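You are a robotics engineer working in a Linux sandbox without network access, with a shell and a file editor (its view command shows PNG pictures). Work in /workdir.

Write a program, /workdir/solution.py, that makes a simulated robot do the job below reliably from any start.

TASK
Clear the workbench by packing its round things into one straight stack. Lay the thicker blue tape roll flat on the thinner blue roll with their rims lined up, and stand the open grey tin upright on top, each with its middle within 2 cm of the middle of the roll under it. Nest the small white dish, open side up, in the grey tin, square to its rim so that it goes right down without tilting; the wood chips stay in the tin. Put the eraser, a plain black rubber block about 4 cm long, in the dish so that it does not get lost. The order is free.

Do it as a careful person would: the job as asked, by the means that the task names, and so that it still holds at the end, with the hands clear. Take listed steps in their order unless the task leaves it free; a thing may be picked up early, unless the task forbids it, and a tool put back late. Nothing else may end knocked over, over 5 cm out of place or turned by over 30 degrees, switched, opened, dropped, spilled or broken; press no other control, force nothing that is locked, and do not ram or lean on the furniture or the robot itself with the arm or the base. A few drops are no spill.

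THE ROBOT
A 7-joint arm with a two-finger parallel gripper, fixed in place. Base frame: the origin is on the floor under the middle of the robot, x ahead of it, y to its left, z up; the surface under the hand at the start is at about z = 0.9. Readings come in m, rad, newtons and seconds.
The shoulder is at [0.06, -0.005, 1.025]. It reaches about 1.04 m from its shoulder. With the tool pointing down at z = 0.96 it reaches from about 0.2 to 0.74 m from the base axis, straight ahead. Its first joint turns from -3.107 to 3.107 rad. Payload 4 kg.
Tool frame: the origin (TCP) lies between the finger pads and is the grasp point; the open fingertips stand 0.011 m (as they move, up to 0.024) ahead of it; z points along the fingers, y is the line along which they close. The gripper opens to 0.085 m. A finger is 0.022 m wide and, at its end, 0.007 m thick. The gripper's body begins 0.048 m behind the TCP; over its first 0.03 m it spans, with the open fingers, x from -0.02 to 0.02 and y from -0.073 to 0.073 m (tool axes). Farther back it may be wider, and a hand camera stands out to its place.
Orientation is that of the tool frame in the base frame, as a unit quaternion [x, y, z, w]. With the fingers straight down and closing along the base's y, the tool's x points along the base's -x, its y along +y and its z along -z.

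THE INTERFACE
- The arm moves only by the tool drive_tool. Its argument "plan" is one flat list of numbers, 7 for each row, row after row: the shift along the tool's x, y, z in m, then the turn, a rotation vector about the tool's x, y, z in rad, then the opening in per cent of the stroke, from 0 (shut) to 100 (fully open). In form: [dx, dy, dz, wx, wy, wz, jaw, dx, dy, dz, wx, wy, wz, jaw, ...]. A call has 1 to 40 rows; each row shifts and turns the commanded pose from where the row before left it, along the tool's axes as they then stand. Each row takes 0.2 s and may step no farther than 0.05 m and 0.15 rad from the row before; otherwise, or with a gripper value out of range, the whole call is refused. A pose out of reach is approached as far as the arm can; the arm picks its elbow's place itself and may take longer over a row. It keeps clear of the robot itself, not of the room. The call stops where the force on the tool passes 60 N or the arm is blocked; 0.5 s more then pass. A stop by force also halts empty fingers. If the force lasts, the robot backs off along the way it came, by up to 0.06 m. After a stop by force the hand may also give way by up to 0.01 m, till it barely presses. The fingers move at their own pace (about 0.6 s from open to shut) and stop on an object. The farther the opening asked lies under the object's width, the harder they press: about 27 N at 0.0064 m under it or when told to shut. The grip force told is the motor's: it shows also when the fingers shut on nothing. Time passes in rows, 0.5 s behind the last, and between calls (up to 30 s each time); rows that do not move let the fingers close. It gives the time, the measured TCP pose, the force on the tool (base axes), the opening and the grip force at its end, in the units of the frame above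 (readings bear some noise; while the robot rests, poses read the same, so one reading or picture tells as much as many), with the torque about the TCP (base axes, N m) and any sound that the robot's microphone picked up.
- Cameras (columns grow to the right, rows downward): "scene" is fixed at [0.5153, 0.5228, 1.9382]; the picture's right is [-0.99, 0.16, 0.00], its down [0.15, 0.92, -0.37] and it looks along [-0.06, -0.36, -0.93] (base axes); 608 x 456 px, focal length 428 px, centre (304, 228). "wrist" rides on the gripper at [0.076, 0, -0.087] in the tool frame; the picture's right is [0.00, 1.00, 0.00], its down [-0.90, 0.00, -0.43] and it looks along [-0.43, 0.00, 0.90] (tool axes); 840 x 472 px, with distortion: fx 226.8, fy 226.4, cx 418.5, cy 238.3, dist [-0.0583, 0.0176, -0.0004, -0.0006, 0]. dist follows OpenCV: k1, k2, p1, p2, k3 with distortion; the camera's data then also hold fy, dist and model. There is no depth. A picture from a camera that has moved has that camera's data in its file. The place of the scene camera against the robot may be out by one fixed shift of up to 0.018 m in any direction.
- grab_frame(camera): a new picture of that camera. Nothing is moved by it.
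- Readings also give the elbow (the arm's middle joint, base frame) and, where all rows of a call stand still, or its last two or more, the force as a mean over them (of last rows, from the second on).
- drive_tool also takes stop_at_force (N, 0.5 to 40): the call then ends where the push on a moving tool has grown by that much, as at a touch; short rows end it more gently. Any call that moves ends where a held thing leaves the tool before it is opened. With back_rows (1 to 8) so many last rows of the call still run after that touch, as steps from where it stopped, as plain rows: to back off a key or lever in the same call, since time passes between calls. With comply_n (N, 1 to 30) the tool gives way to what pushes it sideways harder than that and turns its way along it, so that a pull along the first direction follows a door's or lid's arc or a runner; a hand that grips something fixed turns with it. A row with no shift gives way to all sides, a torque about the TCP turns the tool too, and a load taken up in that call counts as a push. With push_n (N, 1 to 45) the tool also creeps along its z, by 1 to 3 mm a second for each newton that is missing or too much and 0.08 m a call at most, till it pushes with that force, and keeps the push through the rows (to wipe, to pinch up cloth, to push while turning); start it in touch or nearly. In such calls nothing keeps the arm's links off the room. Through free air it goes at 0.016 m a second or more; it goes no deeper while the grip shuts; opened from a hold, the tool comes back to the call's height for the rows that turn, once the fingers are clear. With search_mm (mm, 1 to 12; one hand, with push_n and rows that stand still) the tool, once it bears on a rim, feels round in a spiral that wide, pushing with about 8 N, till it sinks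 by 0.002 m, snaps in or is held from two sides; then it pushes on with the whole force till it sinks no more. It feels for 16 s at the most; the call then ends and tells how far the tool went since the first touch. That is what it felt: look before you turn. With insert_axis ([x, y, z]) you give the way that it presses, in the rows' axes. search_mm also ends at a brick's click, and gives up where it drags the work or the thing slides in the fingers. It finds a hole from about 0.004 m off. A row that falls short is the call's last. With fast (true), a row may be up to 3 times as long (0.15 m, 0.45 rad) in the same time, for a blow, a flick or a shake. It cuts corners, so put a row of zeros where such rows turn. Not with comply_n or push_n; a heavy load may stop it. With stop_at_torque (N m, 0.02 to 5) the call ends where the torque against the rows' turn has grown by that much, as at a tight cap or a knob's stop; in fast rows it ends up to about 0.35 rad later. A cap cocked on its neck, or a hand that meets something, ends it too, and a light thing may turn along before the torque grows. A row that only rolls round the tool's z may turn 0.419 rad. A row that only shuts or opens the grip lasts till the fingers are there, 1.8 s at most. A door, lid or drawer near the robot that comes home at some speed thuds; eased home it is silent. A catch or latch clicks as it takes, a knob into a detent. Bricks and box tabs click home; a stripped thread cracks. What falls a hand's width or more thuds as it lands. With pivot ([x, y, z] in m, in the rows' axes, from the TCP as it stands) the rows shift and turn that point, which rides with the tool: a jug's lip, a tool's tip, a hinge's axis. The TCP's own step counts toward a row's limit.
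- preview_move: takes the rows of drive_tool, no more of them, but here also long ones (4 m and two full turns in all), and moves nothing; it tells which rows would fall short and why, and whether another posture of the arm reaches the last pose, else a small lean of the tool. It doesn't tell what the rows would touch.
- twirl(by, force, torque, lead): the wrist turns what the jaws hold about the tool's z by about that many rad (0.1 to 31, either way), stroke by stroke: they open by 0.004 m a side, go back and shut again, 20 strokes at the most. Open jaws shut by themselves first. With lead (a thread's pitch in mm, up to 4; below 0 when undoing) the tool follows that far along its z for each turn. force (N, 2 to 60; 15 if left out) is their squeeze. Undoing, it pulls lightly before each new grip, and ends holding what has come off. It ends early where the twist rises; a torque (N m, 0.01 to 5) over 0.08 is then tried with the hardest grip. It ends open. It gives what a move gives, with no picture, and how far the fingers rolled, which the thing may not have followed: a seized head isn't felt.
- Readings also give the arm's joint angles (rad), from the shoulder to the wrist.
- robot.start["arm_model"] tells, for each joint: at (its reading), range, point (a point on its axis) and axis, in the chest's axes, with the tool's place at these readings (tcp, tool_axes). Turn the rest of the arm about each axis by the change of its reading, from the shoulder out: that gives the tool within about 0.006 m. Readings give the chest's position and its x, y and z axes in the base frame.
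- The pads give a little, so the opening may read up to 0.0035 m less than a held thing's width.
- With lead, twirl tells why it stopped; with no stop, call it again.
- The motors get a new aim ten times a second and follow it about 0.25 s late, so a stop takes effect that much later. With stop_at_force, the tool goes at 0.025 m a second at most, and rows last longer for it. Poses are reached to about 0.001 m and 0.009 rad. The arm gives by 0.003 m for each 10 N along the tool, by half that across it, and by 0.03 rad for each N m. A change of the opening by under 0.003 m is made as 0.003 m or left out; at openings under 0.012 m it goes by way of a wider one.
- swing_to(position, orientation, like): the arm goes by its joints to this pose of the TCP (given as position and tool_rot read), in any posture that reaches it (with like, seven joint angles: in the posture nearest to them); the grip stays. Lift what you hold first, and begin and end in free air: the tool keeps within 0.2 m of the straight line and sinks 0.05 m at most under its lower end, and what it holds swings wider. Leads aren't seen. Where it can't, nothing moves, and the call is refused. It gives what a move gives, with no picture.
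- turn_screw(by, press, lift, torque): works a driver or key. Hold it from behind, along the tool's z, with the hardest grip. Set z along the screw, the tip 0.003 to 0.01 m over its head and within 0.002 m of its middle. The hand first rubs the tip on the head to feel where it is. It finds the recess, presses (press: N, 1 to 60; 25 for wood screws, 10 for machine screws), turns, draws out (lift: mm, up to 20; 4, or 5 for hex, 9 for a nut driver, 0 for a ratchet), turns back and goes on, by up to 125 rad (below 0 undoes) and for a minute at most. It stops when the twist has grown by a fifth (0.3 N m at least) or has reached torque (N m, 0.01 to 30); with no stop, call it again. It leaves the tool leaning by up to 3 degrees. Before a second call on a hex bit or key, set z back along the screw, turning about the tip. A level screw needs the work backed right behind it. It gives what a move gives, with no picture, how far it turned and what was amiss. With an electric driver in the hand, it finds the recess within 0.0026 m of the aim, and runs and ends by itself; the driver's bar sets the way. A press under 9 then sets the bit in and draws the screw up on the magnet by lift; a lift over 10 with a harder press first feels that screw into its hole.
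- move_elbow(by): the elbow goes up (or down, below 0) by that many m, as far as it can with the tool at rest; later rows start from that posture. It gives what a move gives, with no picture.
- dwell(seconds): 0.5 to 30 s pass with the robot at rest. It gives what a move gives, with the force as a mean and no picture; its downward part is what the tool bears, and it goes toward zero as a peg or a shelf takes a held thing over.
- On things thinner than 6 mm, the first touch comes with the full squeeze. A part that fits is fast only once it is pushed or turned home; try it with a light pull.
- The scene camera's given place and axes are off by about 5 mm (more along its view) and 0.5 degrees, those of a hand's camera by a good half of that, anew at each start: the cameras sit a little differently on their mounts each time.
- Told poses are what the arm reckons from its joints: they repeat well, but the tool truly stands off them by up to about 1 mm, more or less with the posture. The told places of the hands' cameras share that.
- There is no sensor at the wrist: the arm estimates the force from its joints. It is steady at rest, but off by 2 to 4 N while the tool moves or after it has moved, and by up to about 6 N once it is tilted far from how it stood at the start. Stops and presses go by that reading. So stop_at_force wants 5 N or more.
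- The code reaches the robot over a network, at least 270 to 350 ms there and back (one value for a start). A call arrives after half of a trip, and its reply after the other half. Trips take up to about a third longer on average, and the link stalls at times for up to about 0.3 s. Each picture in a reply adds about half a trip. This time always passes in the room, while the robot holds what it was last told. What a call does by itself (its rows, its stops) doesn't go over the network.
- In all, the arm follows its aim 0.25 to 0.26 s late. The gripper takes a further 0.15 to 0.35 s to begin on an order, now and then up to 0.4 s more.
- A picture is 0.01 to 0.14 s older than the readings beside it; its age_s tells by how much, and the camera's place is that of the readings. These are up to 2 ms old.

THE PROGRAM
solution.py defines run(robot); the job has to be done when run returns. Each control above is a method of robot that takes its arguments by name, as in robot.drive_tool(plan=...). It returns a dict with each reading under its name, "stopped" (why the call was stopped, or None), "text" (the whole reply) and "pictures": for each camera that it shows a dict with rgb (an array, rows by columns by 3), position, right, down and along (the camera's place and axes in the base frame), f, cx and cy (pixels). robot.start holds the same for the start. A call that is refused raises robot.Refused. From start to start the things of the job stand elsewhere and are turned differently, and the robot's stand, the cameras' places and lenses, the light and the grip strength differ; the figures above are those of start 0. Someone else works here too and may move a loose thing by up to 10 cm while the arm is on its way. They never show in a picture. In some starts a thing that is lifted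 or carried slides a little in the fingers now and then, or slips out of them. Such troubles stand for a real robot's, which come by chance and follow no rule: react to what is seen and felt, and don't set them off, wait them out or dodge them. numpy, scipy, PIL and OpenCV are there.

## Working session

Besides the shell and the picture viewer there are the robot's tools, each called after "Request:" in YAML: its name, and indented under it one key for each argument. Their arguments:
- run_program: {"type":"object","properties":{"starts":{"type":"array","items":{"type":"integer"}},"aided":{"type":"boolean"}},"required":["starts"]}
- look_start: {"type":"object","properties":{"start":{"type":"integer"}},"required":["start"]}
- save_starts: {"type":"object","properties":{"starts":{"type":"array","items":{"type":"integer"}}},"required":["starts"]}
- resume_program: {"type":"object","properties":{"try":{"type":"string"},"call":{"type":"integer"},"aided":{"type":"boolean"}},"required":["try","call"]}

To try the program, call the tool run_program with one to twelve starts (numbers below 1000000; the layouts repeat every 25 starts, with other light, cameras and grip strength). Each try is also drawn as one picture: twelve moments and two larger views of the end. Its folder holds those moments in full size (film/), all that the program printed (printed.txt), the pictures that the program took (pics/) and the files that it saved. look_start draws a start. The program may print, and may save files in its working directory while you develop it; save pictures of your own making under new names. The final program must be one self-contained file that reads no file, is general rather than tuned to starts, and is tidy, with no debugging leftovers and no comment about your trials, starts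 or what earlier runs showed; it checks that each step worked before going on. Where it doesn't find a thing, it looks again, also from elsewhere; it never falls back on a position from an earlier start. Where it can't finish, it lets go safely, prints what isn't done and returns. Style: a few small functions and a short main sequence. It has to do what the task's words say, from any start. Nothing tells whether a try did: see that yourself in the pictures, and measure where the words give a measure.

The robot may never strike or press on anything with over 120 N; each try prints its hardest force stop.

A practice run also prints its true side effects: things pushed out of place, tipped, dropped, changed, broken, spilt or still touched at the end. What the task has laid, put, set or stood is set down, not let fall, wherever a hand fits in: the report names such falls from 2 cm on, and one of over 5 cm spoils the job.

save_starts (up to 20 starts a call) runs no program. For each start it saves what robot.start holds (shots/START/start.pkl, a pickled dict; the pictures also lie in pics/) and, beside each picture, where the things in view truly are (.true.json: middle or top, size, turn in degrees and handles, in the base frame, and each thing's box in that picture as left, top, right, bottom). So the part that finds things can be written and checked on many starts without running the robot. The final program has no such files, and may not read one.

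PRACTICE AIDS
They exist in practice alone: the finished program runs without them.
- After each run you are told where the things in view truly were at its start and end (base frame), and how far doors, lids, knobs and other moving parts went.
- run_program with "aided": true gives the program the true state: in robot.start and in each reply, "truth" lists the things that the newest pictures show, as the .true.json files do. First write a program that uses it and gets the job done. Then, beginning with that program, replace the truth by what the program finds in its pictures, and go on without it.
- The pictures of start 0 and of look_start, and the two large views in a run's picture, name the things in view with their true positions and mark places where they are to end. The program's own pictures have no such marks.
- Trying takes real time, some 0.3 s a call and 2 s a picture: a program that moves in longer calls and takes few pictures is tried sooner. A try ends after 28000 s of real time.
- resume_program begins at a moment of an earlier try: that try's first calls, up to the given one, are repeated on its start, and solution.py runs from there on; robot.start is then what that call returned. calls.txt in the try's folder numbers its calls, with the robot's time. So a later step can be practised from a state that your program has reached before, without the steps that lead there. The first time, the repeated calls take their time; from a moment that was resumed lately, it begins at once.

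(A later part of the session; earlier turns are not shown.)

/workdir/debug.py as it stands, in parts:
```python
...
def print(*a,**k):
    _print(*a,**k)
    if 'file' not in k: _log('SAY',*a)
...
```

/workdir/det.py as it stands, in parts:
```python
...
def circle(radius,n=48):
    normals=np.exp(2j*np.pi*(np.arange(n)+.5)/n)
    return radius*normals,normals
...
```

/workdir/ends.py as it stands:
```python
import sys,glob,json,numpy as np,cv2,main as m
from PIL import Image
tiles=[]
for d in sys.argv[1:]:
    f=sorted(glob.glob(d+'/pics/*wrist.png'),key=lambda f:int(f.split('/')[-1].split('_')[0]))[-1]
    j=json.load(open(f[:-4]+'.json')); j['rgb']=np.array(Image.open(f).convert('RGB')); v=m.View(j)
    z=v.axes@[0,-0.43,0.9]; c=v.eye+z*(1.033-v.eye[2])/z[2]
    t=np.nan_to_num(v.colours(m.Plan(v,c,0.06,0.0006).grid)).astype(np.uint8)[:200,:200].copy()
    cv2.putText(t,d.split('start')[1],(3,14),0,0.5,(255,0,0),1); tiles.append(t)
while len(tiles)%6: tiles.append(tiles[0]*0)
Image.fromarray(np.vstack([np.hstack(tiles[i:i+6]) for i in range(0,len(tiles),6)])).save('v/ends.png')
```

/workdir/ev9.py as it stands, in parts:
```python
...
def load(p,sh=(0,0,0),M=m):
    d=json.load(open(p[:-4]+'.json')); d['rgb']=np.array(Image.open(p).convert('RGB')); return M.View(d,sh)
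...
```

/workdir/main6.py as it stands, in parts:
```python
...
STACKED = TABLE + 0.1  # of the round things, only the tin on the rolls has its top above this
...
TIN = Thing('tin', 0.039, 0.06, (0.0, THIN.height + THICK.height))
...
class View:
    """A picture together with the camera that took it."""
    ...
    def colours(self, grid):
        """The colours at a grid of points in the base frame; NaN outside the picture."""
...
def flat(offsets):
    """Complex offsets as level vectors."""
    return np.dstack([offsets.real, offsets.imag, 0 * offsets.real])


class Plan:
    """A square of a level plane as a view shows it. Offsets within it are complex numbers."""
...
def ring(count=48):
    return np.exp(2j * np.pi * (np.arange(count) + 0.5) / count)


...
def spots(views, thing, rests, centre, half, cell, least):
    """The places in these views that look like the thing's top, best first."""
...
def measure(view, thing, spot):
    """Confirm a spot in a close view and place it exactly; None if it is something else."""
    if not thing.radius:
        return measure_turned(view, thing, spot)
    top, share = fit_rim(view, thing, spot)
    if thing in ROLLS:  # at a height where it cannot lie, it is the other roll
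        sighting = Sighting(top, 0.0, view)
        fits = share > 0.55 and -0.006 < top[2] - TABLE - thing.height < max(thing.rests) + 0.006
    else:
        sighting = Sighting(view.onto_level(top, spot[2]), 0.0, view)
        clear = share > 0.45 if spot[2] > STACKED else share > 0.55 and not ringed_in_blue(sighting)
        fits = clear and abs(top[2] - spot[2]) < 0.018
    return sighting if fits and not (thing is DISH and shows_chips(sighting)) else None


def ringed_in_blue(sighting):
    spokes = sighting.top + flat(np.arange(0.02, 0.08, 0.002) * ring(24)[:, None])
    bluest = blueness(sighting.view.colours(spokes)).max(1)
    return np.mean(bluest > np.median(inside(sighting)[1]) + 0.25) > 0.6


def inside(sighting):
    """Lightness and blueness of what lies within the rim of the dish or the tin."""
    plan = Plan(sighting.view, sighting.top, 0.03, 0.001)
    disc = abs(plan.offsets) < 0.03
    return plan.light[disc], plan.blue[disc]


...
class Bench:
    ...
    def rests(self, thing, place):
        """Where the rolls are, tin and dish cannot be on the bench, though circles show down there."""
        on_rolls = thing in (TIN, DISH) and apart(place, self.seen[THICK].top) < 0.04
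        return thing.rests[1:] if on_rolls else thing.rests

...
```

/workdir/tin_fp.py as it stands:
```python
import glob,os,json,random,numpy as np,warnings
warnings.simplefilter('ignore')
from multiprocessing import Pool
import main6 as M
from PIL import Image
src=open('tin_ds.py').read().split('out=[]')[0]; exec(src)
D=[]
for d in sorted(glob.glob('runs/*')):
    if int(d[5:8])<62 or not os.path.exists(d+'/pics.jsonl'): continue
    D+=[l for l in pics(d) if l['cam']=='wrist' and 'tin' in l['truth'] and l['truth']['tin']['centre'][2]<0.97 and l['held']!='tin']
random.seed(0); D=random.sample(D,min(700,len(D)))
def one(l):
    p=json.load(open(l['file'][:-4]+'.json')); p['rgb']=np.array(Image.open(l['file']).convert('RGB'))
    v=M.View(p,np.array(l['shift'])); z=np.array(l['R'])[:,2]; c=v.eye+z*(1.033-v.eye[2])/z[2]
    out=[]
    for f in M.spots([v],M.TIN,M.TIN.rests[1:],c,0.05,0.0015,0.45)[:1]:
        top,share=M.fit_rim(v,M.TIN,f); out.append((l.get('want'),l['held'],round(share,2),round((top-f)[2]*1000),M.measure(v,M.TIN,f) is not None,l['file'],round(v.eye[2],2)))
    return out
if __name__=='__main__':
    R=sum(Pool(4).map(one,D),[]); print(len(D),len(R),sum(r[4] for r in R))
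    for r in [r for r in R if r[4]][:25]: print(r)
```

```bash
cd /workdir; cat >> tin_fp.py <<'E'
    import cv2,collections
    F=[r for r in R if r[4]]; print(collections.Counter((r[0],r[1],r[2]>0.55) for r in F))
    F=sorted(F,key=lambda r:-r[2])[:12]; tiles=[]
    for r in F:
        l=[l for l in D if l['file']==r[5]][0]
        p=json.load(open(l['file'][:-4]+'.json')); p['rgb']=np.array(Image.open(l['file']).convert('RGB'))
        v=M.View(p,np.array(l['shift'])); z=np.array(l['R'])[:,2]; c=v.eye+z*(1.033-v.eye[2])/z[2]
        f=M.spots([v],M.TIN,M.TIN.rests[1:],c,0.05,0.0015,0.45)[0]; s=M.measure(v,M.TIN,f)
        t=np.nan_to_num(v.colours(M.Plan(v,s.top,0.06,0.0006).grid)).astype(np.uint8)[:200,:200].copy()
        cv2.circle(t,(100,100),65,(255,0,0),1); cv2.putText(t,'%.2f z%.2f'%(r[2],r[6]),(3,14),0,0.5,(255,0,0),1); tiles.append(t)
    while len(tiles)%6: tiles.append(tiles[0]*0)
    Image.fromarray(np.vstack([np.hstack(tiles[i:i+6]) for i in range(0,len(tiles),6)])).save('v/fp.png')
E
python3 tin_fp.py | tail -1
```

```text
Counter({('thick roll', None, np.False_): 62, ('thick roll', None, np.True_): 7})
```

View /workdir/v/fp.png

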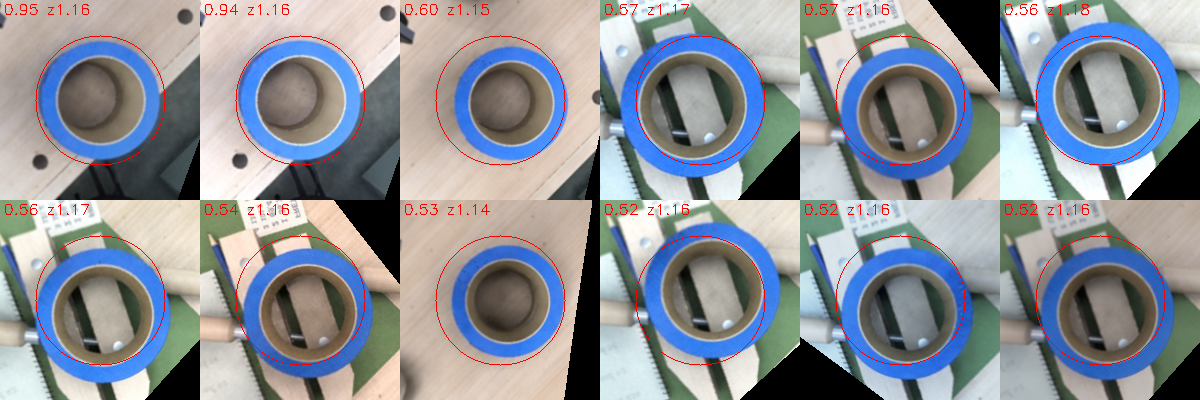

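```bash
cd /workdir; python3 - <<'E'
s=open('main6.py').read()
def rep(a,b):
    global s
    assert s.count(a)==1,(s.count(a),a)
    s=s.replace(a,b)
rep('''        clear = share > 0.45 if spot[2] > STACKED else share > 0.55 and not ringed_in_blue(sighting)
        fits = clear and abs(top[2] - spot[2]) < 0.018
''','''        clear = share > (0.45 if spot[2] > STACKED else 0.55)
        fits = clear and abs(top[2] - spot[2]) < 0.018 and not ringed_in_blue(sighting)
''')
rep('''    spokes = sighting.top + flat(np.arange(0.02, 0.08, 0.002) * ring(24)[:, None])
''','''    """Whether a circle is part of a roll. The stacked tin has blue round it as well, but none within."""
    reach, share = (0.037, 0.2) if sighting.top[2] > STACKED else (0.08, 0.6)
    spokes = sighting.top + flat(np.arange(0.02, reach, 0.002) * ring(24)[:, None])
''')
rep("np.median(inside(sighting)[1]) + 0.25) > 0.6","np.median(inside(sighting)[1]) + 0.25) > share")
open('main6.py','w').write(s)
E
awk 'length>110{print FILENAME": "FNR": "length}' main6.py; python3 tin_e.py main6 | cut -c1-60; python3 tin_fp.py 2>&1 | head -8 | cut -c1-150
```

```text
empty        n 183 nospot 0 fail 0 wronglevel 0 xy [1.02 2.5
empty-held   n 115 nospot 0 fail 0 wronglevel 0 xy [1.03 2.0
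empty-stack  n 17 nospot 0 fail 0 wronglevel 0 xy [2.04 3.29
empty-stack-held n 14 nospot 0 fail 0 wronglevel 0 xy [1.09 
flush        n 597 nospot 0 fail 0 wronglevel 0 xy [1.21 2.6
flush-stack  n 151 nospot 0 fail 0 wronglevel 0 xy [1.09 2.8
sunk         n 108 nospot 0 fail 0 wronglevel 0 xy [1.11 2.1
sunk-stack   n 32 nospot 0 fail 0 wronglevel 0 xy [0.98 3.2 
700 136 0
Counter()
Traceback (most recent call last):
  File "/workdir/tin_fp.py", line 33, in <module>
    Image.fromarray(np.vstack([np.hstack(tiles[i:i+6]) for i in range(0,len(tiles),6)])).save('v/fp.png')
                    ~~~~~~~~~^^^^^^^^^^^^^^^^^^^^^^^^^^^^^^^^^^^^^^^^^^^^^^^^^^^^^^^^^^
```

```bash
cd /workdir; cp main6.py solution.py; cp main6.py main_v6.py; python3 - <<'E'
import ast,re
src=open('/workdir/solution.py').read(); t=ast.parse(src)
names=[n.name for n in ast.walk(t) if isinstance(n,(ast.FunctionDef,ast.ClassDef))]
names+=[x.id for n in t.body if isinstance(n,ast.Assign) for tg in n.targets for x in ast.walk(tg) if isinstance(x,ast.Name)]
names+=[a.asname or a.name for n in t.body if isinstance(n,(ast.Import,ast.ImportFrom)) for a in n.names]
print('used once:',[n for n in names if len(re.findall(r'\b%s\b'%n,src))<2])
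print(len(src.splitlines()),'lines; open(' in src, 'truth' in src)
E
sed -n '/^def transfer/,$p' solution.py
```

```text
used once: ['run']
769 False False
def transfer(arm, bench, thing, onto):
    if thing is TIN:
        seat_dish(arm, bench)
    destination = bench.recall(onto)
    source = bench.find(thing)
    bench.doubted |= {thing, onto} - {THIN}
    pick(arm, thing, source, destination)
    destination = bench.find(onto)
    if not lower_onto(arm, destination.top - (bench.dish_sunk if onto is TIN else 0.0) * UP):
        raise Setback(f'the {thing.name} did not come to rest on the {onto.name}')
    let_go(arm)
    bench.seen[thing] = source._replace(top=destination.top + (thing.height - GRIPS[thing].sink) * UP)
    bench.doubted |= {onto} - set(ROLLS)


def steps_left(arm, bench, slack):
    """What remains to be done, as the bench looks now; the rolls may be out of line by slack."""
    if arm.tin_lifted and bench.recall(TIN).top[2] > STACKED:  # it hides the rolls
        bench.doubted -= set(ROLLS)
    thin, thick = bench.recall(THIN).top, bench.recall(THICK).top
    if apart(thick, thin) > slack or abs(thick[2] - thin[2] - THICK.height) > 0.007:
        return STEPS
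    tin = bench.recall(TIN)
    if shows_chips(tin):
        return STEPS[2:] if shows_eraser(upright_dish(arm, bench)) else STEPS[1:]
    if not shows_eraser(tin):
        return (ERASER, TIN), (TIN, THICK)
    return STEPS[3:] if apart(tin.top, thick) > 0.014 else ()


def recover(arm):
    """Set down what is still held and get clear of the bench."""
    with suppress(Setback):
        if arm.load:
            put_back(arm)
    with suppress(Setback):
        if arm.load:
            let_go(arm)
        arm.withdraw()
        arm.set_fingers(OPEN)
        arm.unfold()


def report(steps, bench):
    undone = [f'{thing.name} to {onto.name}' for thing, onto in steps]
    if not bench.dish_down:
        undone.append('dish right down')
    print(f"Not done or not confirmed: {', '.join(undone)}." if undone else 'Done.')


def run(robot):
    arm = Arm(robot)
    bench = Bench(arm)
    arm.unfold()
    for attempt in range(MAX_ATTEMPTS):
        steps = STEPS
        try:
            if not arm.camera_shift.any():
                calibrate(arm, bench)
            steps = steps_left(arm, bench, 0.004 + 0.001 * attempt)
            if not steps:
                break
            transfer(arm, bench, *steps[0])
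        except Setback as trouble:
            print('Setback:', trouble)
            recover(arm)
            if bench.vain_searches >= MAX_VAIN_SEARCHES:
                break
    with suppress(Setback):
        arm.withdraw()
    report(steps, bench)
```

Request:
run_program:
  starts: [5000,5001,5002,5003,5004,5005,5006,5007,5008,5009,5010,5011]

```text
start 5000: the program ran to its end; ended at 506 s after 289 calls; force stops 0; side effects: none; picture: runs/087_start5000/film.png
truly, at the start (base frame, m): blue masking tape roll middle [0.48, 0.37, 0.971], turned -45.0 degrees; masking tape middle [0.699, 0.198, 0.912], turned 42.0 degrees; scrap tin middle [0.664, -0.084, 0.93], turned -63.0 degrees; white oil dish middle [0.62, 0.041, 0.918], turned 40.0 degrees; black eraser middle [0.303, 0.592, 0.914], turned -39.0 degrees; wood chip middle [0.648, -0.092, 0.908], turned -63.0 degrees; wood chip middle [0.664, -0.084, 0.908], turned -59.0 degrees; wood chip middle [0.68, -0.076, 0.908], turned -55.0 degrees; blue bar clamp pad middle [0.521, -0.11, 0.747], slid to -0.0 (shut 0.0, open 0.025); fret spacing card middle [0.425, 0.211, 0.902], turned -107.0 degrees; blue bar clamp jaw middle [0.548, -0.137, 0.734], slid to 0.0 (shut 0.0, open 0.42); blue bar clamp handle middle [0.588, -0.177, 0.747], turned to -0.0 degrees (shut 0.0, open 360.0)
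truly, at the end (base frame, m): blue masking tape roll middle [0.698, 0.198, 0.949], turned -64.0 degrees; masking tape middle [0.699, 0.198, 0.912], turned 42.0 degrees; scrap tin middle [0.701, 0.191, 1.003], turned -34.0 degrees; white oil dish middle [0.701, 0.191, 1.005], turned 43.0 degrees; black eraser middle [0.7, 0.191, 0.997], turned -172.0 degrees; fret spacing card middle [0.425, 0.211, 0.902], turned -107.0 degrees; outer handscrew handle middle [0.553, 0.333, 0.926], turned to -0.0 degrees (shut 0.0, open 360.0); blue pencil middle [0.381, 0.32, 0.906], turned -117.0 degrees; wooden handscrew clamp middle [0.438, 0.387, 0.925], turned -108.0 degrees; handscrew jaw middle [0.49, 0.386, 0.925], turned to -0.0 degrees (shut -12.0, open 38.0); inner handscrew handle middle [0.38, 0.39, 0.927], turned to 0.0 degrees (shut 0.0, open 360.0); mahogany offcut middle [0.228, 0.282, 0.933], turned -90.0 degrees; spiral notepad middle [0.336, 0.429, 0.905], turned -111.0 degrees
truly, parts that move: blue bar clamp pad slides from 0 (shut) to 25 (open) mm: -0 at the start, -0 to -0 on the way, -0 at the end; blue bar clamp jaw slides from 0 (shut) to 420 (open) mm: 0 at the start, 0 to 0 on the way, 0 at the end; blue bar clamp handle turns from 0 (shut) to 360 (open) degrees: -0 at the start, -0 to -0 on the way, -0 at the end; outer handscrew handle turns from 0 (shut) to 360 (open) degrees: -0 at the start, -0 to -0 on the way, -0 at the end; handscrew jaw turns from -12 (shut) to 38 (open) degrees: -0 at the start, -0 to -0 on the way, -0 at the end; inner handscrew handle turns from 0 (shut) to 360 (open) degrees: -0 at the start, -0 to -0 on the way, 0 at the end
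Done.

start 5001: the program ran to its end; ended at 287 s after 159 calls; force stops 0; side effects: none; picture: runs/087_start5001/film.png
truly, at the start (base frame, m): blue masking tape roll middle [0.48, 0.37, 0.971], turned -45.0 degrees; masking tape middle [0.76, 0.092, 0.912], turned 121.0 degrees; scrap tin middle [0.574, -0.048, 0.93], turned 3.0 degrees; white oil dish middle [0.605, 0.205, 0.918], turned 21.0 degrees; black eraser middle [0.303, 0.592, 0.914], turned -39.0 degrees; mahogany offcut middle [0.228, 0.282, 0.933], turned -90.0 degrees; blue pencil middle [0.381, 0.32, 0.906], turned -117.0 degrees; inner handscrew handle middle [0.38, 0.39, 0.927], turned to -0.0 degrees (shut 0.0, open 360.0); spiral notepad middle [0.336, 0.429, 0.905], turned -111.0 degrees; fret spacing card middle [0.425, 0.211, 0.902], turned -107.0 degrees; wooden handscrew clamp middle [0.438, 0.387, 0.925], turned -108.0 degrees; loose ebony fretboard middle [0.268, 0.483, 0.912], turned -132.0 degrees; green bench mat middle [0.247, 0.483, 0.901], turned -45.0 degrees; handscrew jaw middle [0.49, 0.386, 0.925], turned to -0.0 degrees (shut -12.0, open 38.0); small glue bottle middle [0.246, 0.52, 0.911], turned -133.0 degrees; outer handscrew handle middle [0.553, 0.333, 0.926], turned to -0.0 degrees (shut 0.0, open 360.0)
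truly, at the end (base frame, m): blue masking tape roll middle [0.761, 0.092, 0.949], turned -73.0 degrees; masking tape middle [0.76, 0.092, 0.912], turned 121.0 degrees; scrap tin middle [0.762, 0.087, 1.003], turned 15.0 degrees; white oil dish middle [0.762, 0.087, 1.005], turned 15.0 degrees; black eraser middle [0.763, 0.088, 0.997], turned -166.0 degrees; fret spacing card middle [0.425, 0.211, 0.902], turned -107.0 degrees; outer handscrew handle middle [0.553, 0.333, 0.926], turned to -0.0 degrees (shut 0.0, open 360.0); blue pencil middle [0.381, 0.32, 0.906], turned -117.0 degrees; handscrew jaw middle [0.49, 0.386, 0.925], turned to -0.0 degrees (shut -12.0, open 38.0); wooden handscrew clamp middle [0.438, 0.387, 0.925], turned -108.0 degrees; mahogany offcut middle [0.228, 0.282, 0.933], turned -90.0 degrees; inner handscrew handle middle [0.38, 0.39, 0.927], turned to 0.0 degrees (shut 0.0, open 360.0)
truly, parts that move: inner handscrew handle turns from 0 (shut) to 360 (open) degrees: -0 at the start, -0 to -0 on the way, 0 at the end; handscrew jaw turns from -12 (shut) to 38 (open) degrees: -0 at the start, -0 to -0 on the way, -0 at the end; outer handscrew handle turns from 0 (shut) to 360 (open) degrees: -0 at the start, -0 to -0 on the way, -0 at the end; blue bar clamp pad slides from 0 (shut) to 25 (open) mm: -0 at the start, -0 to -0 on the way, -0 at the end; blue bar clamp jaw slides from 0 (shut) to 420 (open) mm: 0 at the start, 0 to 0 on the way, 0 at the end; blue bar clamp handle turns from 0 (shut) to 360 (open) degrees: -0 at the start, -0 to -0 on the way, -0 at the end; grey bar clamp pad slides from 0 (shut) to 25 (open) mm: 0 at the start, 0 to 0 on the way, 0 at the end; grey bar clamp handle turns from 0 (shut) to 360 (open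) degrees: 0 at the start, 0 to 0 on the way, 0 at the end
Done.

start 5002: the program ran to its end; ended at 377 s after 215 calls; force stops 0; side effects: none; picture: runs/087_start5002/film.png
truly, at the start (base frame, m): blue masking tape roll middle [0.48, 0.37, 0.971], turned -45.0 degrees; masking tape middle [0.718, 0.227, 0.912], turned -136.0 degrees; scrap tin middle [0.574, -0.102, 0.93], turned 104.0 degrees; white oil dish middle [0.527, 0.05, 0.918], turned 23.0 degrees; black eraser middle [0.303, 0.592, 0.914], turned -39.0 degrees; fret spacing card middle [0.425, 0.211, 0.902], turned -107.0 degrees; mahogany offcut middle [0.228, 0.282, 0.933], turned -90.0 degrees; blue pencil middle [0.381, 0.32, 0.906], turned -117.0 degrees; wood chip middle [0.557, -0.106, 0.908], turned 112.0 degrees; wood chip middle [0.574, -0.102, 0.908], turned 108.0 degrees; wood chip middle [0.592, -0.097, 0.908], turned 104.0 degrees; wooden handscrew clamp middle [0.438, 0.387, 0.925], turned -108.0 degrees; inner handscrew handle middle [0.38, 0.39, 0.927], turned to -0.0 degrees (shut 0.0, open 360.0); outer handscrew handle middle [0.553, 0.333, 0.926], turned to -0.0 degrees (shut 0.0, open 360.0); handscrew jaw middle [0.49, 0.386, 0.925], turned to -0.0 degrees (shut -12.0, open 38.0); spiral notepad middle [0.336, 0.429, 0.905], turned -111.0 degrees
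truly, at the end (base frame, m): blue masking tape roll middle [0.72, 0.23, 0.949], turned -66.0 degrees; masking tape middle [0.718, 0.227, 0.912], turned -136.0 degrees; scrap tin middle [0.723, 0.225, 1.003], turned 126.0 degrees; white oil dish middle [0.723, 0.225, 1.005], turned 48.0 degrees; black eraser middle [0.722, 0.223, 0.997], turned -166.0 degrees; fret spacing card middle [0.425, 0.211, 0.902], turned -107.0 degrees; outer handscrew handle middle [0.553, 0.333, 0.926], turned to -0.0 degrees (shut 0.0, open 360.0); blue pencil middle [0.381, 0.32, 0.906], turned -117.0 degrees; wooden handscrew clamp middle [0.438, 0.387, 0.925], turned -108.0 degrees; handscrew jaw middle [0.49, 0.386, 0.925], turned to -0.0 degrees (shut -12.0, open 38.0); inner handscrew handle middle [0.38, 0.39, 0.927], turned to 0.0 degrees (shut 0.0, open 360.0); mahogany offcut middle [0.228, 0.282, 0.933], turned -90.0 degrees; spiral notepad middle [0.336, 0.429, 0.905], turned -111.0 degrees
truly, parts that move: inner handscrew handle turns from 0 (shut) to 360 (open) degrees: -0 at the start, -0 to -0 on the way, 0 at the end; outer handscrew handle turns from 0 (shut) to 360 (open) degrees: -0 at the start, -0 to -0 on the way, -0 at the end; handscrew jaw turns from -12 (shut) to 38 (open) degrees: -0 at the start, -0 to -0 on the way, -0 at the end
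Setback: the dish slipped out of the fingers
Done.

start 5003: the program ran to its end; ended at 346 s after 190 calls; force stops 0; side effects: none; picture: runs/087_start5003/film.png
truly, at the start (base frame, m): blue masking tape roll middle [0.445, 0.405, 0.971], turned -45.0 degrees; masking tape middle [0.585, 0.184, 0.912], turned 29.0 degrees; scrap tin middle [0.732, -0.032, 0.93], turned 10.0 degrees; white oil dish middle [0.496, -0.001, 0.918], turned 3.0 degrees; black eraser middle [0.268, 0.627, 0.914], turned -39.0 degrees; fret spacing card middle [0.389, 0.246, 0.902], turned -107.0 degrees; blue pencil middle [0.346, 0.356, 0.906], turned -117.0 degrees; outer handscrew handle middle [0.518, 0.369, 0.926], turned to -0.0 degrees (shut 0.0, open 360.0); mahogany offcut middle [0.193, 0.317, 0.933], turned -90.0 degrees; wooden handscrew clamp middle [0.402, 0.422, 0.925], turned -108.0 degrees; inner handscrew handle middle [0.345, 0.425, 0.927], turned to -0.0 degrees (shut 0.0, open 360.0); handscrew jaw middle [0.455, 0.421, 0.925], turned to -0.0 degrees (shut -12.0, open 38.0); spiral notepad middle [0.301, 0.464, 0.905], turned -111.0 degrees; loose ebony fretboard middle [0.233, 0.518, 0.912], turned -132.0 degrees
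truly, at the end (base frame, m): blue masking tape roll middle [0.585, 0.184, 0.949], turned -69.0 degrees; scrap tin middle [0.587, 0.179, 1.003], turned 23.0 degrees; white oil dish middle [0.587, 0.179, 1.005], turned 23.0 degrees; black eraser middle [0.586, 0.178, 0.997], turned -159.0 degrees; fret spacing card middle [0.389, 0.246, 0.902], turned -107.0 degrees; outer handscrew handle middle [0.518, 0.369, 0.926], turned to -0.0 degrees (shut 0.0, open 360.0); blue pencil middle [0.346, 0.356, 0.906], turned -117.0 degrees; handscrew jaw middle [0.455, 0.421, 0.925], turned to -0.0 degrees (shut -12.0, open 38.0); wooden handscrew clamp middle [0.402, 0.422, 0.925], turned -108.0 degrees; inner handscrew handle middle [0.345, 0.425, 0.927], turned to 0.0 degrees (shut 0.0, open 360.0); mahogany offcut middle [0.193, 0.317, 0.933], turned -90.0 degrees
truly, parts that move: outer handscrew handle turns from 0 (shut) to 360 (open) degrees: -0 at the start, -0 to -0 on the way, -0 at the end; inner handscrew handle turns from 0 (shut) to 360 (open) degrees: -0 at the start, -0 to -0 on the way, 0 at the end; handscrew jaw turns from -12 (shut) to 38 (open) degrees: -0 at the start, -0 to -0 on the way, -0 at the end; blue bar clamp jaw slides from 0 (shut) to 420 (open) mm: 0 at the start, 0 to 0 on the way, 0 at the end; blue bar clamp handle turns from 0 (shut) to 360 (open) degrees: -0 at the start, -0 to -0 on the way, -0 at the end; grey bar clamp handle turns from 0 (shut) to 360 (open) degrees: 0 at the start, 0 to 0 on the way, 0 at the end
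Done.

start 5004: the program ran to its end; ended at 382 s after 208 calls; force stops 0; side effects: none; picture: runs/087_start5004/film.png
truly, at the start (base frame, m): blue masking tape roll middle [0.445, 0.405, 0.971], turned -45.0 degrees; masking tape middle [0.601, 0.194, 0.912], turned -148.0 degrees; scrap tin middle [0.696, -0.1, 0.93], turned -147.0 degrees; white oil dish middle [0.52, 0.06, 0.918], turned 101.0 degrees; black eraser middle [0.268, 0.627, 0.914], turned -39.0 degrees; fret spacing card middle [0.389, 0.246, 0.902], turned -107.0 degrees; wood chip middle [0.696, -0.1, 0.908], turned -143.0 degrees; mahogany offcut middle [0.193, 0.317, 0.933], turned -90.0 degrees; blue bar clamp pad middle [0.485, -0.074, 0.747], slid to -0.0 (shut 0.0, open 0.025); wood chip middle [0.706, -0.115, 0.908], turned -139.0 degrees; blue pencil middle [0.346, 0.356, 0.906], turned -117.0 degrees; blue bar clamp middle [0.425, -0.014, 0.734], turned -45.0 degrees; outer handscrew handle middle [0.518, 0.369, 0.926], turned to -0.0 degrees (shut 0.0, open 360.0)
truly, at the end (base frame, m): blue masking tape roll middle [0.6, 0.195, 0.949], turned -69.0 degrees; masking tape middle [0.601, 0.194, 0.912], turned -148.0 degrees; scrap tin middle [0.602, 0.19, 1.003], turned -121.0 degrees; white oil dish middle [0.602, 0.19, 1.006], turned 111.0 degrees; black eraser middle [0.603, 0.189, 0.997], turned -164.0 degrees; fret spacing card middle [0.389, 0.246, 0.902], turned -107.0 degrees; outer handscrew handle middle [0.518, 0.369, 0.926], turned to 0.0 degrees (shut 0.0, open 360.0); blue pencil middle [0.346, 0.356, 0.906], turned -117.0 degrees; handscrew jaw middle [0.455, 0.421, 0.925], turned to -0.0 degrees (shut -12.0, open 38.0); wooden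 handscrew clamp middle [0.402, 0.422, 0.925], turned -108.0 degrees; inner handscrew handle middle [0.345, 0.425, 0.927], turned to -0.0 degrees (shut 0.0, open 360.0); mahogany offcut middle [0.193, 0.317, 0.933], turned -90.0 degrees
truly, parts that move: blue bar clamp pad slides from 0 (shut) to 25 (open) mm: -0 at the start, -0 to -0 on the way, -0 at the end; outer handscrew handle turns from 0 (shut) to 360 (open) degrees: -0 at the start, -0 to -0 on the way, 0 at the end; handscrew jaw turns from -12 (shut) to 38 (open) degrees: -0 at the start, -0 to -0 on the way, -0 at the end; inner handscrew handle turns from 0 (shut) to 360 (open) degrees: -0 at the start, -0 to -0 on the way, -0 at the end; blue bar clamp jaw slides from 0 (shut) to 420 (open) mm: 0 at the start, 0 to 0 on the way, 0 at the end; blue bar clamp handle turns from 0 (shut) to 360 (open) degrees: -0 at the start, -0 to -0 on the way, -0 at the end; grey bar clamp pad slides from 0 (shut) to 25 (open) mm: 0 at the start, 0 to 0 on the way, 0 at the end
Setback: the tin slipped out of the fingers
Setback: the tin slipped out of the fingers
Done.

start 5005: the program ran to its end; ended at 331 s after 187 calls; force stops 0; side effects: none; picture: runs/087_start5005/film.png
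truly, at the start (base frame, m): blue masking tape roll middle [0.48, 0.37, 0.971], turned -45.0 degrees; masking tape middle [0.786, 0.058, 0.912], turned -65.0 degrees; scrap tin middle [0.672, -0.025, 0.93], turned -172.0 degrees; white oil dish middle [0.643, 0.17, 0.918], turned -33.0 degrees; black eraser middle [0.303, 0.592, 0.914], turned -39.0 degrees; blue pencil middle [0.381, 0.32, 0.906], turned -117.0 degrees; fret spacing card middle [0.425, 0.211, 0.902], turned -107.0 degrees; inner handscrew handle middle [0.38, 0.39, 0.927], turned to -0.0 degrees (shut 0.0, open 360.0); mahogany offcut middle [0.228, 0.282, 0.933], turned -90.0 degrees; wooden handscrew clamp middle [0.438, 0.387, 0.925], turned -108.0 degrees; handscrew jaw middle [0.49, 0.386, 0.925], turned to -0.0 degrees (shut -12.0, open 38.0); outer handscrew handle middle [0.553, 0.333, 0.926], turned to -0.0 degrees (shut 0.0, open 360.0); spiral notepad middle [0.336, 0.429, 0.905], turned -111.0 degrees; loose ebony fretboard middle [0.268, 0.483, 0.912], turned -132.0 degrees; green bench mat middle [0.247, 0.483, 0.901], turned -45.0 degrees; small glue bottle middle [0.246, 0.52, 0.911], turned -133.0 degrees
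truly, at the end (base frame, m): blue masking tape roll middle [0.788, 0.058, 0.949], turned -76.0 degrees; masking tape middle [0.786, 0.058, 0.912], turned -65.0 degrees; scrap tin middle [0.788, 0.052, 1.003], turned -167.0 degrees; white oil dish middle [0.787, 0.052, 1.005], turned -39.0 degrees; black eraser middle [0.787, 0.053, 0.997], turned -169.0 degrees; fret spacing card middle [0.425, 0.211, 0.902], turned -107.0 degrees; outer handscrew handle middle [0.553, 0.333, 0.926], turned to -0.0 degrees (shut 0.0, open 360.0); blue pencil middle [0.381, 0.32, 0.906], turned -117.0 degrees; handscrew jaw middle [0.49, 0.386, 0.925], turned to -0.0 degrees (shut -12.0, open 38.0); wooden handscrew clamp middle [0.438, 0.387, 0.925], turned -108.0 degrees
truly, parts that move: inner handscrew handle turns from 0 (shut) to 360 (open) degrees: -0 at the start, -0 to -0 on the way, 0 at the end; handscrew jaw turns from -12 (shut) to 38 (open) degrees: -0 at the start, -0 to -0 on the way, -0 at the end; outer handscrew handle turns from 0 (shut) to 360 (open) degrees: -0 at the start, -0 to -0 on the way, -0 at the end
Done.

start 5006: the program ran to its end; ended at 335 s after 180 calls; force stops 0; side effects: none; picture: runs/087_start5006/film.png
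truly, at the start (base frame, m): blue masking tape roll middle [0.516, 0.405, 0.971], turned -45.0 degrees; masking tape middle [0.758, 0.34, 0.912], turned -92.0 degrees; scrap tin middle [0.711, -0.157, 0.93], turned -58.0 degrees; white oil dish middle [0.568, 0.05, 0.918], turned 104.0 degrees; black eraser middle [0.338, 0.627, 0.914], turned -39.0 degrees; fret spacing card middle [0.46, 0.246, 0.902], turned -107.0 degrees; mahogany offcut middle [0.263, 0.317, 0.933], turned -90.0 degrees; blue pencil middle [0.416, 0.356, 0.906], turned -117.0 degrees; inner handscrew handle middle [0.416, 0.425, 0.927], turned to -0.0 degrees (shut 0.0, open 360.0); wooden handscrew clamp middle [0.473, 0.422, 0.925], turned -108.0 degrees; outer handscrew handle middle [0.588, 0.369, 0.926], turned to -0.0 degrees (shut 0.0, open 360.0); handscrew jaw middle [0.525, 0.421, 0.925], turned to -0.0 degrees (shut -12.0, open 38.0); spiral notepad middle [0.371, 0.464, 0.905], turned -111.0 degrees; loose ebony fretboard middle [0.303, 0.518, 0.912], turned -132.0 degrees
truly, at the end (base frame, m): blue masking tape roll middle [0.759, 0.338, 0.949], turned -56.0 degrees; masking tape middle [0.758, 0.34, 0.912], turned -92.0 degrees; scrap tin middle [0.762, 0.333, 1.003], turned -26.0 degrees; white oil dish middle [0.762, 0.333, 1.006], turned 128.0 degrees; black eraser middle [0.763, 0.333, 0.997], turned -155.0 degrees; fret spacing card middle [0.46, 0.246, 0.902], turned -107.0 degrees; blue pencil middle [0.416, 0.356, 0.906], turned -117.0 degrees; outer handscrew handle middle [0.588, 0.369, 0.926], turned to -0.0 degrees (shut 0.0, open 360.0); mahogany offcut middle [0.263, 0.317, 0.933], turned -90.0 degrees; wooden handscrew clamp middle [0.473, 0.422, 0.925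], turned -108.0 degrees; inner handscrew handle middle [0.416, 0.425, 0.927], turned to -0.0 degrees (shut 0.0, open 360.0); handscrew jaw middle [0.525, 0.421, 0.925], turned to -0.0 degrees (shut -12.0, open 38.0); spiral notepad middle [0.371, 0.464, 0.905], turned -111.0 degrees
truly, parts that move: inner handscrew handle turns from 0 (shut) to 360 (open) degrees: -0 at the start, -0 to -0 on the way, -0 at the end; outer handscrew handle turns from 0 (shut) to 360 (open) degrees: -0 at the start, -0 to -0 on the way, -0 at the end; handscrew jaw turns from -12 (shut) to 38 (open) degrees: -0 at the start, -0 to -0 on the way, -0 at the end
Setback: the tin slipped out of the fingers
Done.

start 5007: the program ran to its end; ended at 410 s after 223 calls; force stops 0; side effects: none; picture: runs/087_start5007/film.png
truly, at the start (base frame, m): blue masking tape roll middle [0.48, 0.37, 0.971], turned -45.0 degrees; masking tape middle [0.691, 0.308, 0.912], turned -52.0 degrees; scrap tin middle [0.794, 0.082, 0.93], turned -115.0 degrees; white oil dish middle [0.585, -0.007, 0.918], turned -112.0 degrees; black eraser middle [0.303, 0.592, 0.914], turned -39.0 degrees; fret spacing card middle [0.425, 0.211, 0.902], turned -107.0 degrees; mahogany offcut middle [0.228, 0.282, 0.933], turned -90.0 degrees; blue pencil middle [0.381, 0.32, 0.906], turned -117.0 degrees; inner handscrew handle middle [0.38, 0.39, 0.927], turned to -0.0 degrees (shut 0.0, open 360.0); wooden handscrew clamp middle [0.438, 0.387, 0.925], turned -108.0 degrees; handscrew jaw middle [0.49, 0.386, 0.925], turned to -0.0 degrees (shut -12.0, open 38.0); outer handscrew handle middle [0.553, 0.333, 0.926], turned to -0.0 degrees (shut 0.0, open 360.0); spiral notepad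 middle [0.336, 0.429, 0.905], turned -111.0 degrees; loose ebony fretboard middle [0.268, 0.483, 0.912], turned -132.0 degrees; green bench mat middle [0.247, 0.483, 0.901], turned -45.0 degrees; small glue bottle middle [0.246, 0.52, 0.911], turned -133.0 degrees
truly, at the end (base frame, m): blue masking tape roll middle [0.694, 0.311, 0.949], turned -60.0 degrees; masking tape middle [0.691, 0.308, 0.912], turned -53.0 degrees; scrap tin middle [0.696, 0.306, 1.003], turned -97.0 degrees; white oil dish middle [0.696, 0.307, 1.006], turned -71.0 degrees; black eraser middle [0.693, 0.309, 0.997], turned -138.0 degrees; fret spacing card middle [0.425, 0.211, 0.902], turned -107.0 degrees; outer handscrew handle middle [0.553, 0.333, 0.926], turned to 0.0 degrees (shut 0.0, open 360.0); blue pencil middle [0.381, 0.32, 0.906], turned -117.0 degrees; wooden handscrew clamp middle [0.438, 0.387, 0.925], turned -108.0 degrees; handscrew jaw middle [0.49, 0.386, 0.925], turned to 0.0 degrees (shut -12.0, open 38.0); inner handscrew handle middle [0.38, 0.39, 0.927], turned to -0.0 degrees (shut 0.0, open 360.0); mahogany offcut middle [0.228, 0.282, 0.933], turned -90.0 degrees; spiral notepad middle [0.336, 0.429, 0.905], turned -111.0 degrees; loose ebony fretboard middle [0.268, 0.483, 0.912], turned -132.0 degrees
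truly, parts that move: inner handscrew handle turns from 0 (shut) to 360 (open) degrees: -0 at the start, -0 to -0 on the way, -0 at the end; handscrew jaw turns from -12 (shut) to 38 (open) degrees: -0 at the start, -0 to -0 on the way, 0 at the end; outer handscrew handle turns from 0 (shut) to 360 (open) degrees: -0 at the start, -0 to -0 on the way, 0 at the end
Setback: the tin slipped out of the fingers
Done.

start 5008: the program ran to its end; ended at 307 s after 171 calls; force stops 0; side effects: none; picture: runs/087_start5008/film.png
truly, at the start (base frame, m): blue masking tape roll middle [0.48, 0.37, 0.971], turned -45.0 degrees; masking tape middle [0.793, 0.195, 0.912], turned 116.0 degrees; scrap tin middle [0.653, -0.103, 0.93], turned 107.0 degrees; white oil dish middle [0.503, -0.016, 0.918], turned -85.0 degrees; black eraser middle [0.303, 0.592, 0.914], turned -39.0 degrees; wood chip middle [0.635, -0.108, 0.908], turned 115.0 degrees; wood chip middle [0.653, -0.103, 0.908], turned 112.0 degrees; wood chip middle [0.67, -0.097, 0.908], turned 108.0 degrees; fret spacing card middle [0.425, 0.21, 0.902], turned -107.0 degrees; blue bar clamp pad middle [0.521, -0.11, 0.747], slid to -0.0 (shut 0.0, open 0.025); blue bar clamp middle [0.46, -0.049, 0.734], turned -45.0 degrees; mahogany offcut middle [0.228, 0.281, 0.933], turned -90.0 degrees
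truly, at the end (base frame, m): blue masking tape roll middle [0.796, 0.196, 0.949], turned -65.0 degrees; masking tape middle [0.793, 0.195, 0.912], turned 116.0 degrees; scrap tin middle [0.797, 0.19, 1.003], turned 133.0 degrees; white oil dish middle [0.797, 0.19, 1.005], turned -73.0 degrees; black eraser middle [0.797, 0.189, 0.997], turned -169.0 degrees; fret spacing card middle [0.425, 0.21, 0.902], turned -107.0 degrees; outer handscrew handle middle [0.553, 0.333, 0.926], turned to -0.0 degrees (shut 0.0, open 360.0); blue pencil middle [0.381, 0.32, 0.906], turned -117.0 degrees; handscrew jaw middle [0.49, 0.386, 0.925], turned to -0.0 degrees (shut -12.0, open 38.0); wooden handscrew clamp middle [0.438, 0.387, 0.925], turned -108.0 degrees; inner handscrew handle middle [0.381, 0.39, 0.927], turned to 0.0 degrees (shut 0.0, open 360.0); mahogany offcut middle [0.228, 0.281, 0.933], turned -90.0 degrees
truly, parts that move: blue bar clamp pad slides from 0 (shut) to 25 (open) mm: -0 at the start, -0 to -0 on the way, -0 at the end; outer handscrew handle turns from 0 (shut) to 360 (open) degrees: -0 at the start, -0 to -0 on the way, -0 at the end; handscrew jaw turns from -12 (shut) to 38 (open) degrees: -0 at the start, -0 to -0 on the way, -0 at the end; inner handscrew handle turns from 0 (shut) to 360 (open) degrees: -0 at the start, -0 to -0 on the way, 0 at the end
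Done.

start 5009: the program ran to its end; ended at 352 s after 183 calls; force stops 0; side effects: none; picture: runs/087_start5009/film.png
truly, at the start (base frame, m): blue masking tape roll middle [0.48, 0.441, 0.971], turned -45.0 degrees; masking tape middle [0.677, 0.303, 0.912], turned 97.0 degrees; scrap tin middle [0.794, 0.127, 0.93], turned 61.0 degrees; white oil dish middle [0.549, 0.149, 0.918], turned 29.0 degrees; black eraser middle [0.303, 0.663, 0.914], turned -39.0 degrees; blue bar clamp pad middle [0.521, -0.039, 0.747], slid to -0.0 (shut 0.0, open 0.025)
truly, at the end (base frame, m): blue masking tape roll middle [0.678, 0.304, 0.949], turned -60.0 degrees; masking tape middle [0.678, 0.303, 0.912], turned 97.0 degrees; scrap tin middle [0.68, 0.297, 1.003], turned 79.0 degrees; white oil dish middle [0.68, 0.297, 1.005], turned 27.0 degrees; black eraser middle [0.68, 0.295, 0.997], turned -165.0 degrees; fret spacing card middle [0.425, 0.281, 0.902], turned -107.0 degrees; outer handscrew handle middle [0.553, 0.404, 0.926], turned to -0.0 degrees (shut 0.0, open 360.0); blue pencil middle [0.381, 0.391, 0.906], turned -117.0 degrees; wooden handscrew clamp middle [0.438, 0.457, 0.925], turned -108.0 degrees; handscrew jaw middle [0.49, 0.456, 0.925], turned to -0.0 degrees (shut -12.0, open 38.0); mahogany offcut middle [0.228, 0.352, 0.933], turned -90.0 degrees; inner handscrew handle middle [0.381, 0.461, 0.927], turned to 0.0 degrees (shut 0.0, open 360.0); spiral notepad middle [0.336, 0.499, 0.905], turned -111.0 degrees
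truly, parts that move: blue bar clamp pad slides from 0 (shut) to 25 (open) mm: -0 at the start, -0 to -0 on the way, -0 at the end; outer handscrew handle turns from 0 (shut) to 360 (open) degrees: -0 at the start, -0 to -0 on the way, -0 at the end; handscrew jaw turns from -12 (shut) to 38 (open) degrees: -0 at the start, -0 to -0 on the way, -0 at the end; inner handscrew handle turns from 0 (shut) to 360 (open) degrees: -0 at the start, -0 to -0 on the way, 0 at the end
Done.

start 5010: the program ran to its end; ended at 325 s after 180 calls; force stops 0; side effects: none; picture: runs/087_start5010/film.png
truly, at the start (base frame, m): blue masking tape roll middle [0.445, 0.405, 0.971], turned -45.0 degrees; masking tape middle [0.648, 0.205, 0.912], turned 134.0 degrees; scrap tin middle [0.718, 0.083, 0.93], turned 180.0 degrees; white oil dish middle [0.496, 0.038, 0.918], turned 32.0 degrees; black eraser middle [0.268, 0.627, 0.914], turned -39.0 degrees; fret spacing card middle [0.389, 0.246, 0.902], turned -107.0 degrees; mahogany offcut middle [0.193, 0.317, 0.933], turned -90.0 degrees; blue pencil middle [0.346, 0.356, 0.906], turned -117.0 degrees; wooden handscrew clamp middle [0.402, 0.422, 0.925], turned -108.0 degrees; inner handscrew handle middle [0.345, 0.425, 0.927], turned to -0.0 degrees (shut 0.0, open 360.0); outer handscrew handle middle [0.518, 0.369, 0.926], turned to -0.0 degrees (shut 0.0, open 360.0); handscrew jaw middle [0.455, 0.421, 0.925], turned to -0.0 degrees (shut -12.0, open 38.0); spiral notepad middle [0.301, 0.464, 0.905], turned -111.0 degrees; loose ebony fretboard middle [0.233, 0.518, 0.912], turned -132.0 degrees; green bench mat middle [0.212, 0.519, 0.901], turned -45.0 degrees
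truly, at the end (base frame, m): blue masking tape roll middle [0.647, 0.204, 0.949], turned -66.0 degrees; masking tape middle [0.648, 0.205, 0.912], turned 134.0 degrees; scrap tin middle [0.649, 0.199, 1.003], turned -168.0 degrees; white oil dish middle [0.649, 0.199, 1.005], turned 38.0 degrees; black eraser middle [0.648, 0.198, 0.997], turned -167.0 degrees; fret spacing card middle [0.389, 0.246, 0.902], turned -107.0 degrees; outer handscrew handle middle [0.518, 0.369, 0.926], turned to -0.0 degrees (shut 0.0, open 360.0); blue pencil middle [0.346, 0.356, 0.906], turned -117.0 degrees; handscrew jaw middle [0.455, 0.421, 0.925], turned to -0.0 degrees (shut -12.0, open 38.0); wooden handscrew clamp middle [0.402, 0.422, 0.925], turned -108.0 degrees; inner handscrew handle middle [0.345, 0.425, 0.927], turned to -0.0 degrees (shut 0.0, open 360.0); mahogany offcut middle [0.193, 0.317, 0.933], turned -90.0 degrees
truly, parts that move: inner handscrew handle turns from 0 (shut) to 360 (open) degrees: -0 at the start, -0 to -0 on the way, -0 at the end; outer handscrew handle turns from 0 (shut) to 360 (open) degrees: -0 at the start, -0 to -0 on the way, -0 at the end; handscrew jaw turns from -12 (shut) to 38 (open) degrees: -0 at the start, -0 to -0 on the way, -0 at the end
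Done.

start 5011: the program ran to its end; ended at 309 s after 171 calls; force stops 0; side effects: none; picture: runs/087_start5011/film.png
truly, at the start (base frame, m): blue masking tape roll middle [0.511, -0.339, 0.971], turned -135.0 degrees; masking tape middle [0.255, -0.714, 0.912], turned 26.0 degrees; scrap tin middle [0.05, -0.583, 0.93], turned 15.0 degrees; white oil dish middle [0.218, -0.423, 0.918], turned -86.0 degrees; black eraser middle [0.733, -0.162, 0.914], turned -129.0 degrees; mahogany offcut middle [0.423, -0.087, 0.933], turned -180.0 degrees; blue pencil middle [0.462, -0.24, 0.906], turned 153.0 degrees; inner handscrew handle middle [0.531, -0.239, 0.927], turned to -0.0 degrees (shut 0.0, open 360.0); fret spacing card middle [0.352, -0.283, 0.902], turned 163.0 degrees; wooden handscrew clamp middle [0.528, -0.296, 0.925], turned 162.0 degrees; handscrew jaw middle [0.527, -0.349, 0.925], turned to -0.0 degrees (shut -12.0, open 38.0); spiral notepad middle [0.57, -0.195, 0.905], turned 159.0 degrees; outer handscrew handle middle [0.475, -0.412, 0.926], turned to -0.0 degrees (shut 0.0, open 360.0); loose ebony fretboard middle [0.624, -0.127, 0.912], turned 138.0 degrees; green bench mat middle [0.625, -0.106, 0.901], turned -135.0 degrees; small glue bottle middle [0.661, -0.105, 0.911], turned 137.0 degrees
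truly, at the end (base frame, m): blue masking tape roll middle [0.256, -0.716, 0.949], turned -170.0 degrees; masking tape middle [0.255, -0.714, 0.912], turned 27.0 degrees; scrap tin middle [0.252, -0.721, 1.003], turned 29.0 degrees; white oil dish middle [0.252, -0.721, 1.005], turned -100.0 degrees; black eraser middle [0.252, -0.721, 0.997], turned 98.0 degrees; fret spacing card middle [0.352, -0.283, 0.902], turned 163.0 degrees; outer handscrew handle middle [0.475, -0.412, 0.926], turned to -0.0 degrees (shut 0.0, open 360.0)
truly, parts that move: inner handscrew handle turns from 0 (shut) to 360 (open) degrees: -0 at the start, -0 to -0 on the way, 0 at the end; handscrew jaw turns from -12 (shut) to 38 (open) degrees: -0 at the start, -0 to -0 on the way, -0 at the end; outer handscrew handle turns from 0 (shut) to 360 (open) degrees: -0 at the start, -0 to -0 on the way, -0 at the end
Done.
```

```bash
cd /workdir; python3 ends.py runs/087*; cp v/ends.png v/ends_087.png; for d in runs/087*; do echo -n "$(grep -c grab_frame $d/calls.txt) "; done
```

```text
52 33 45 37 46 36 36 43 34 37 35 37 
```

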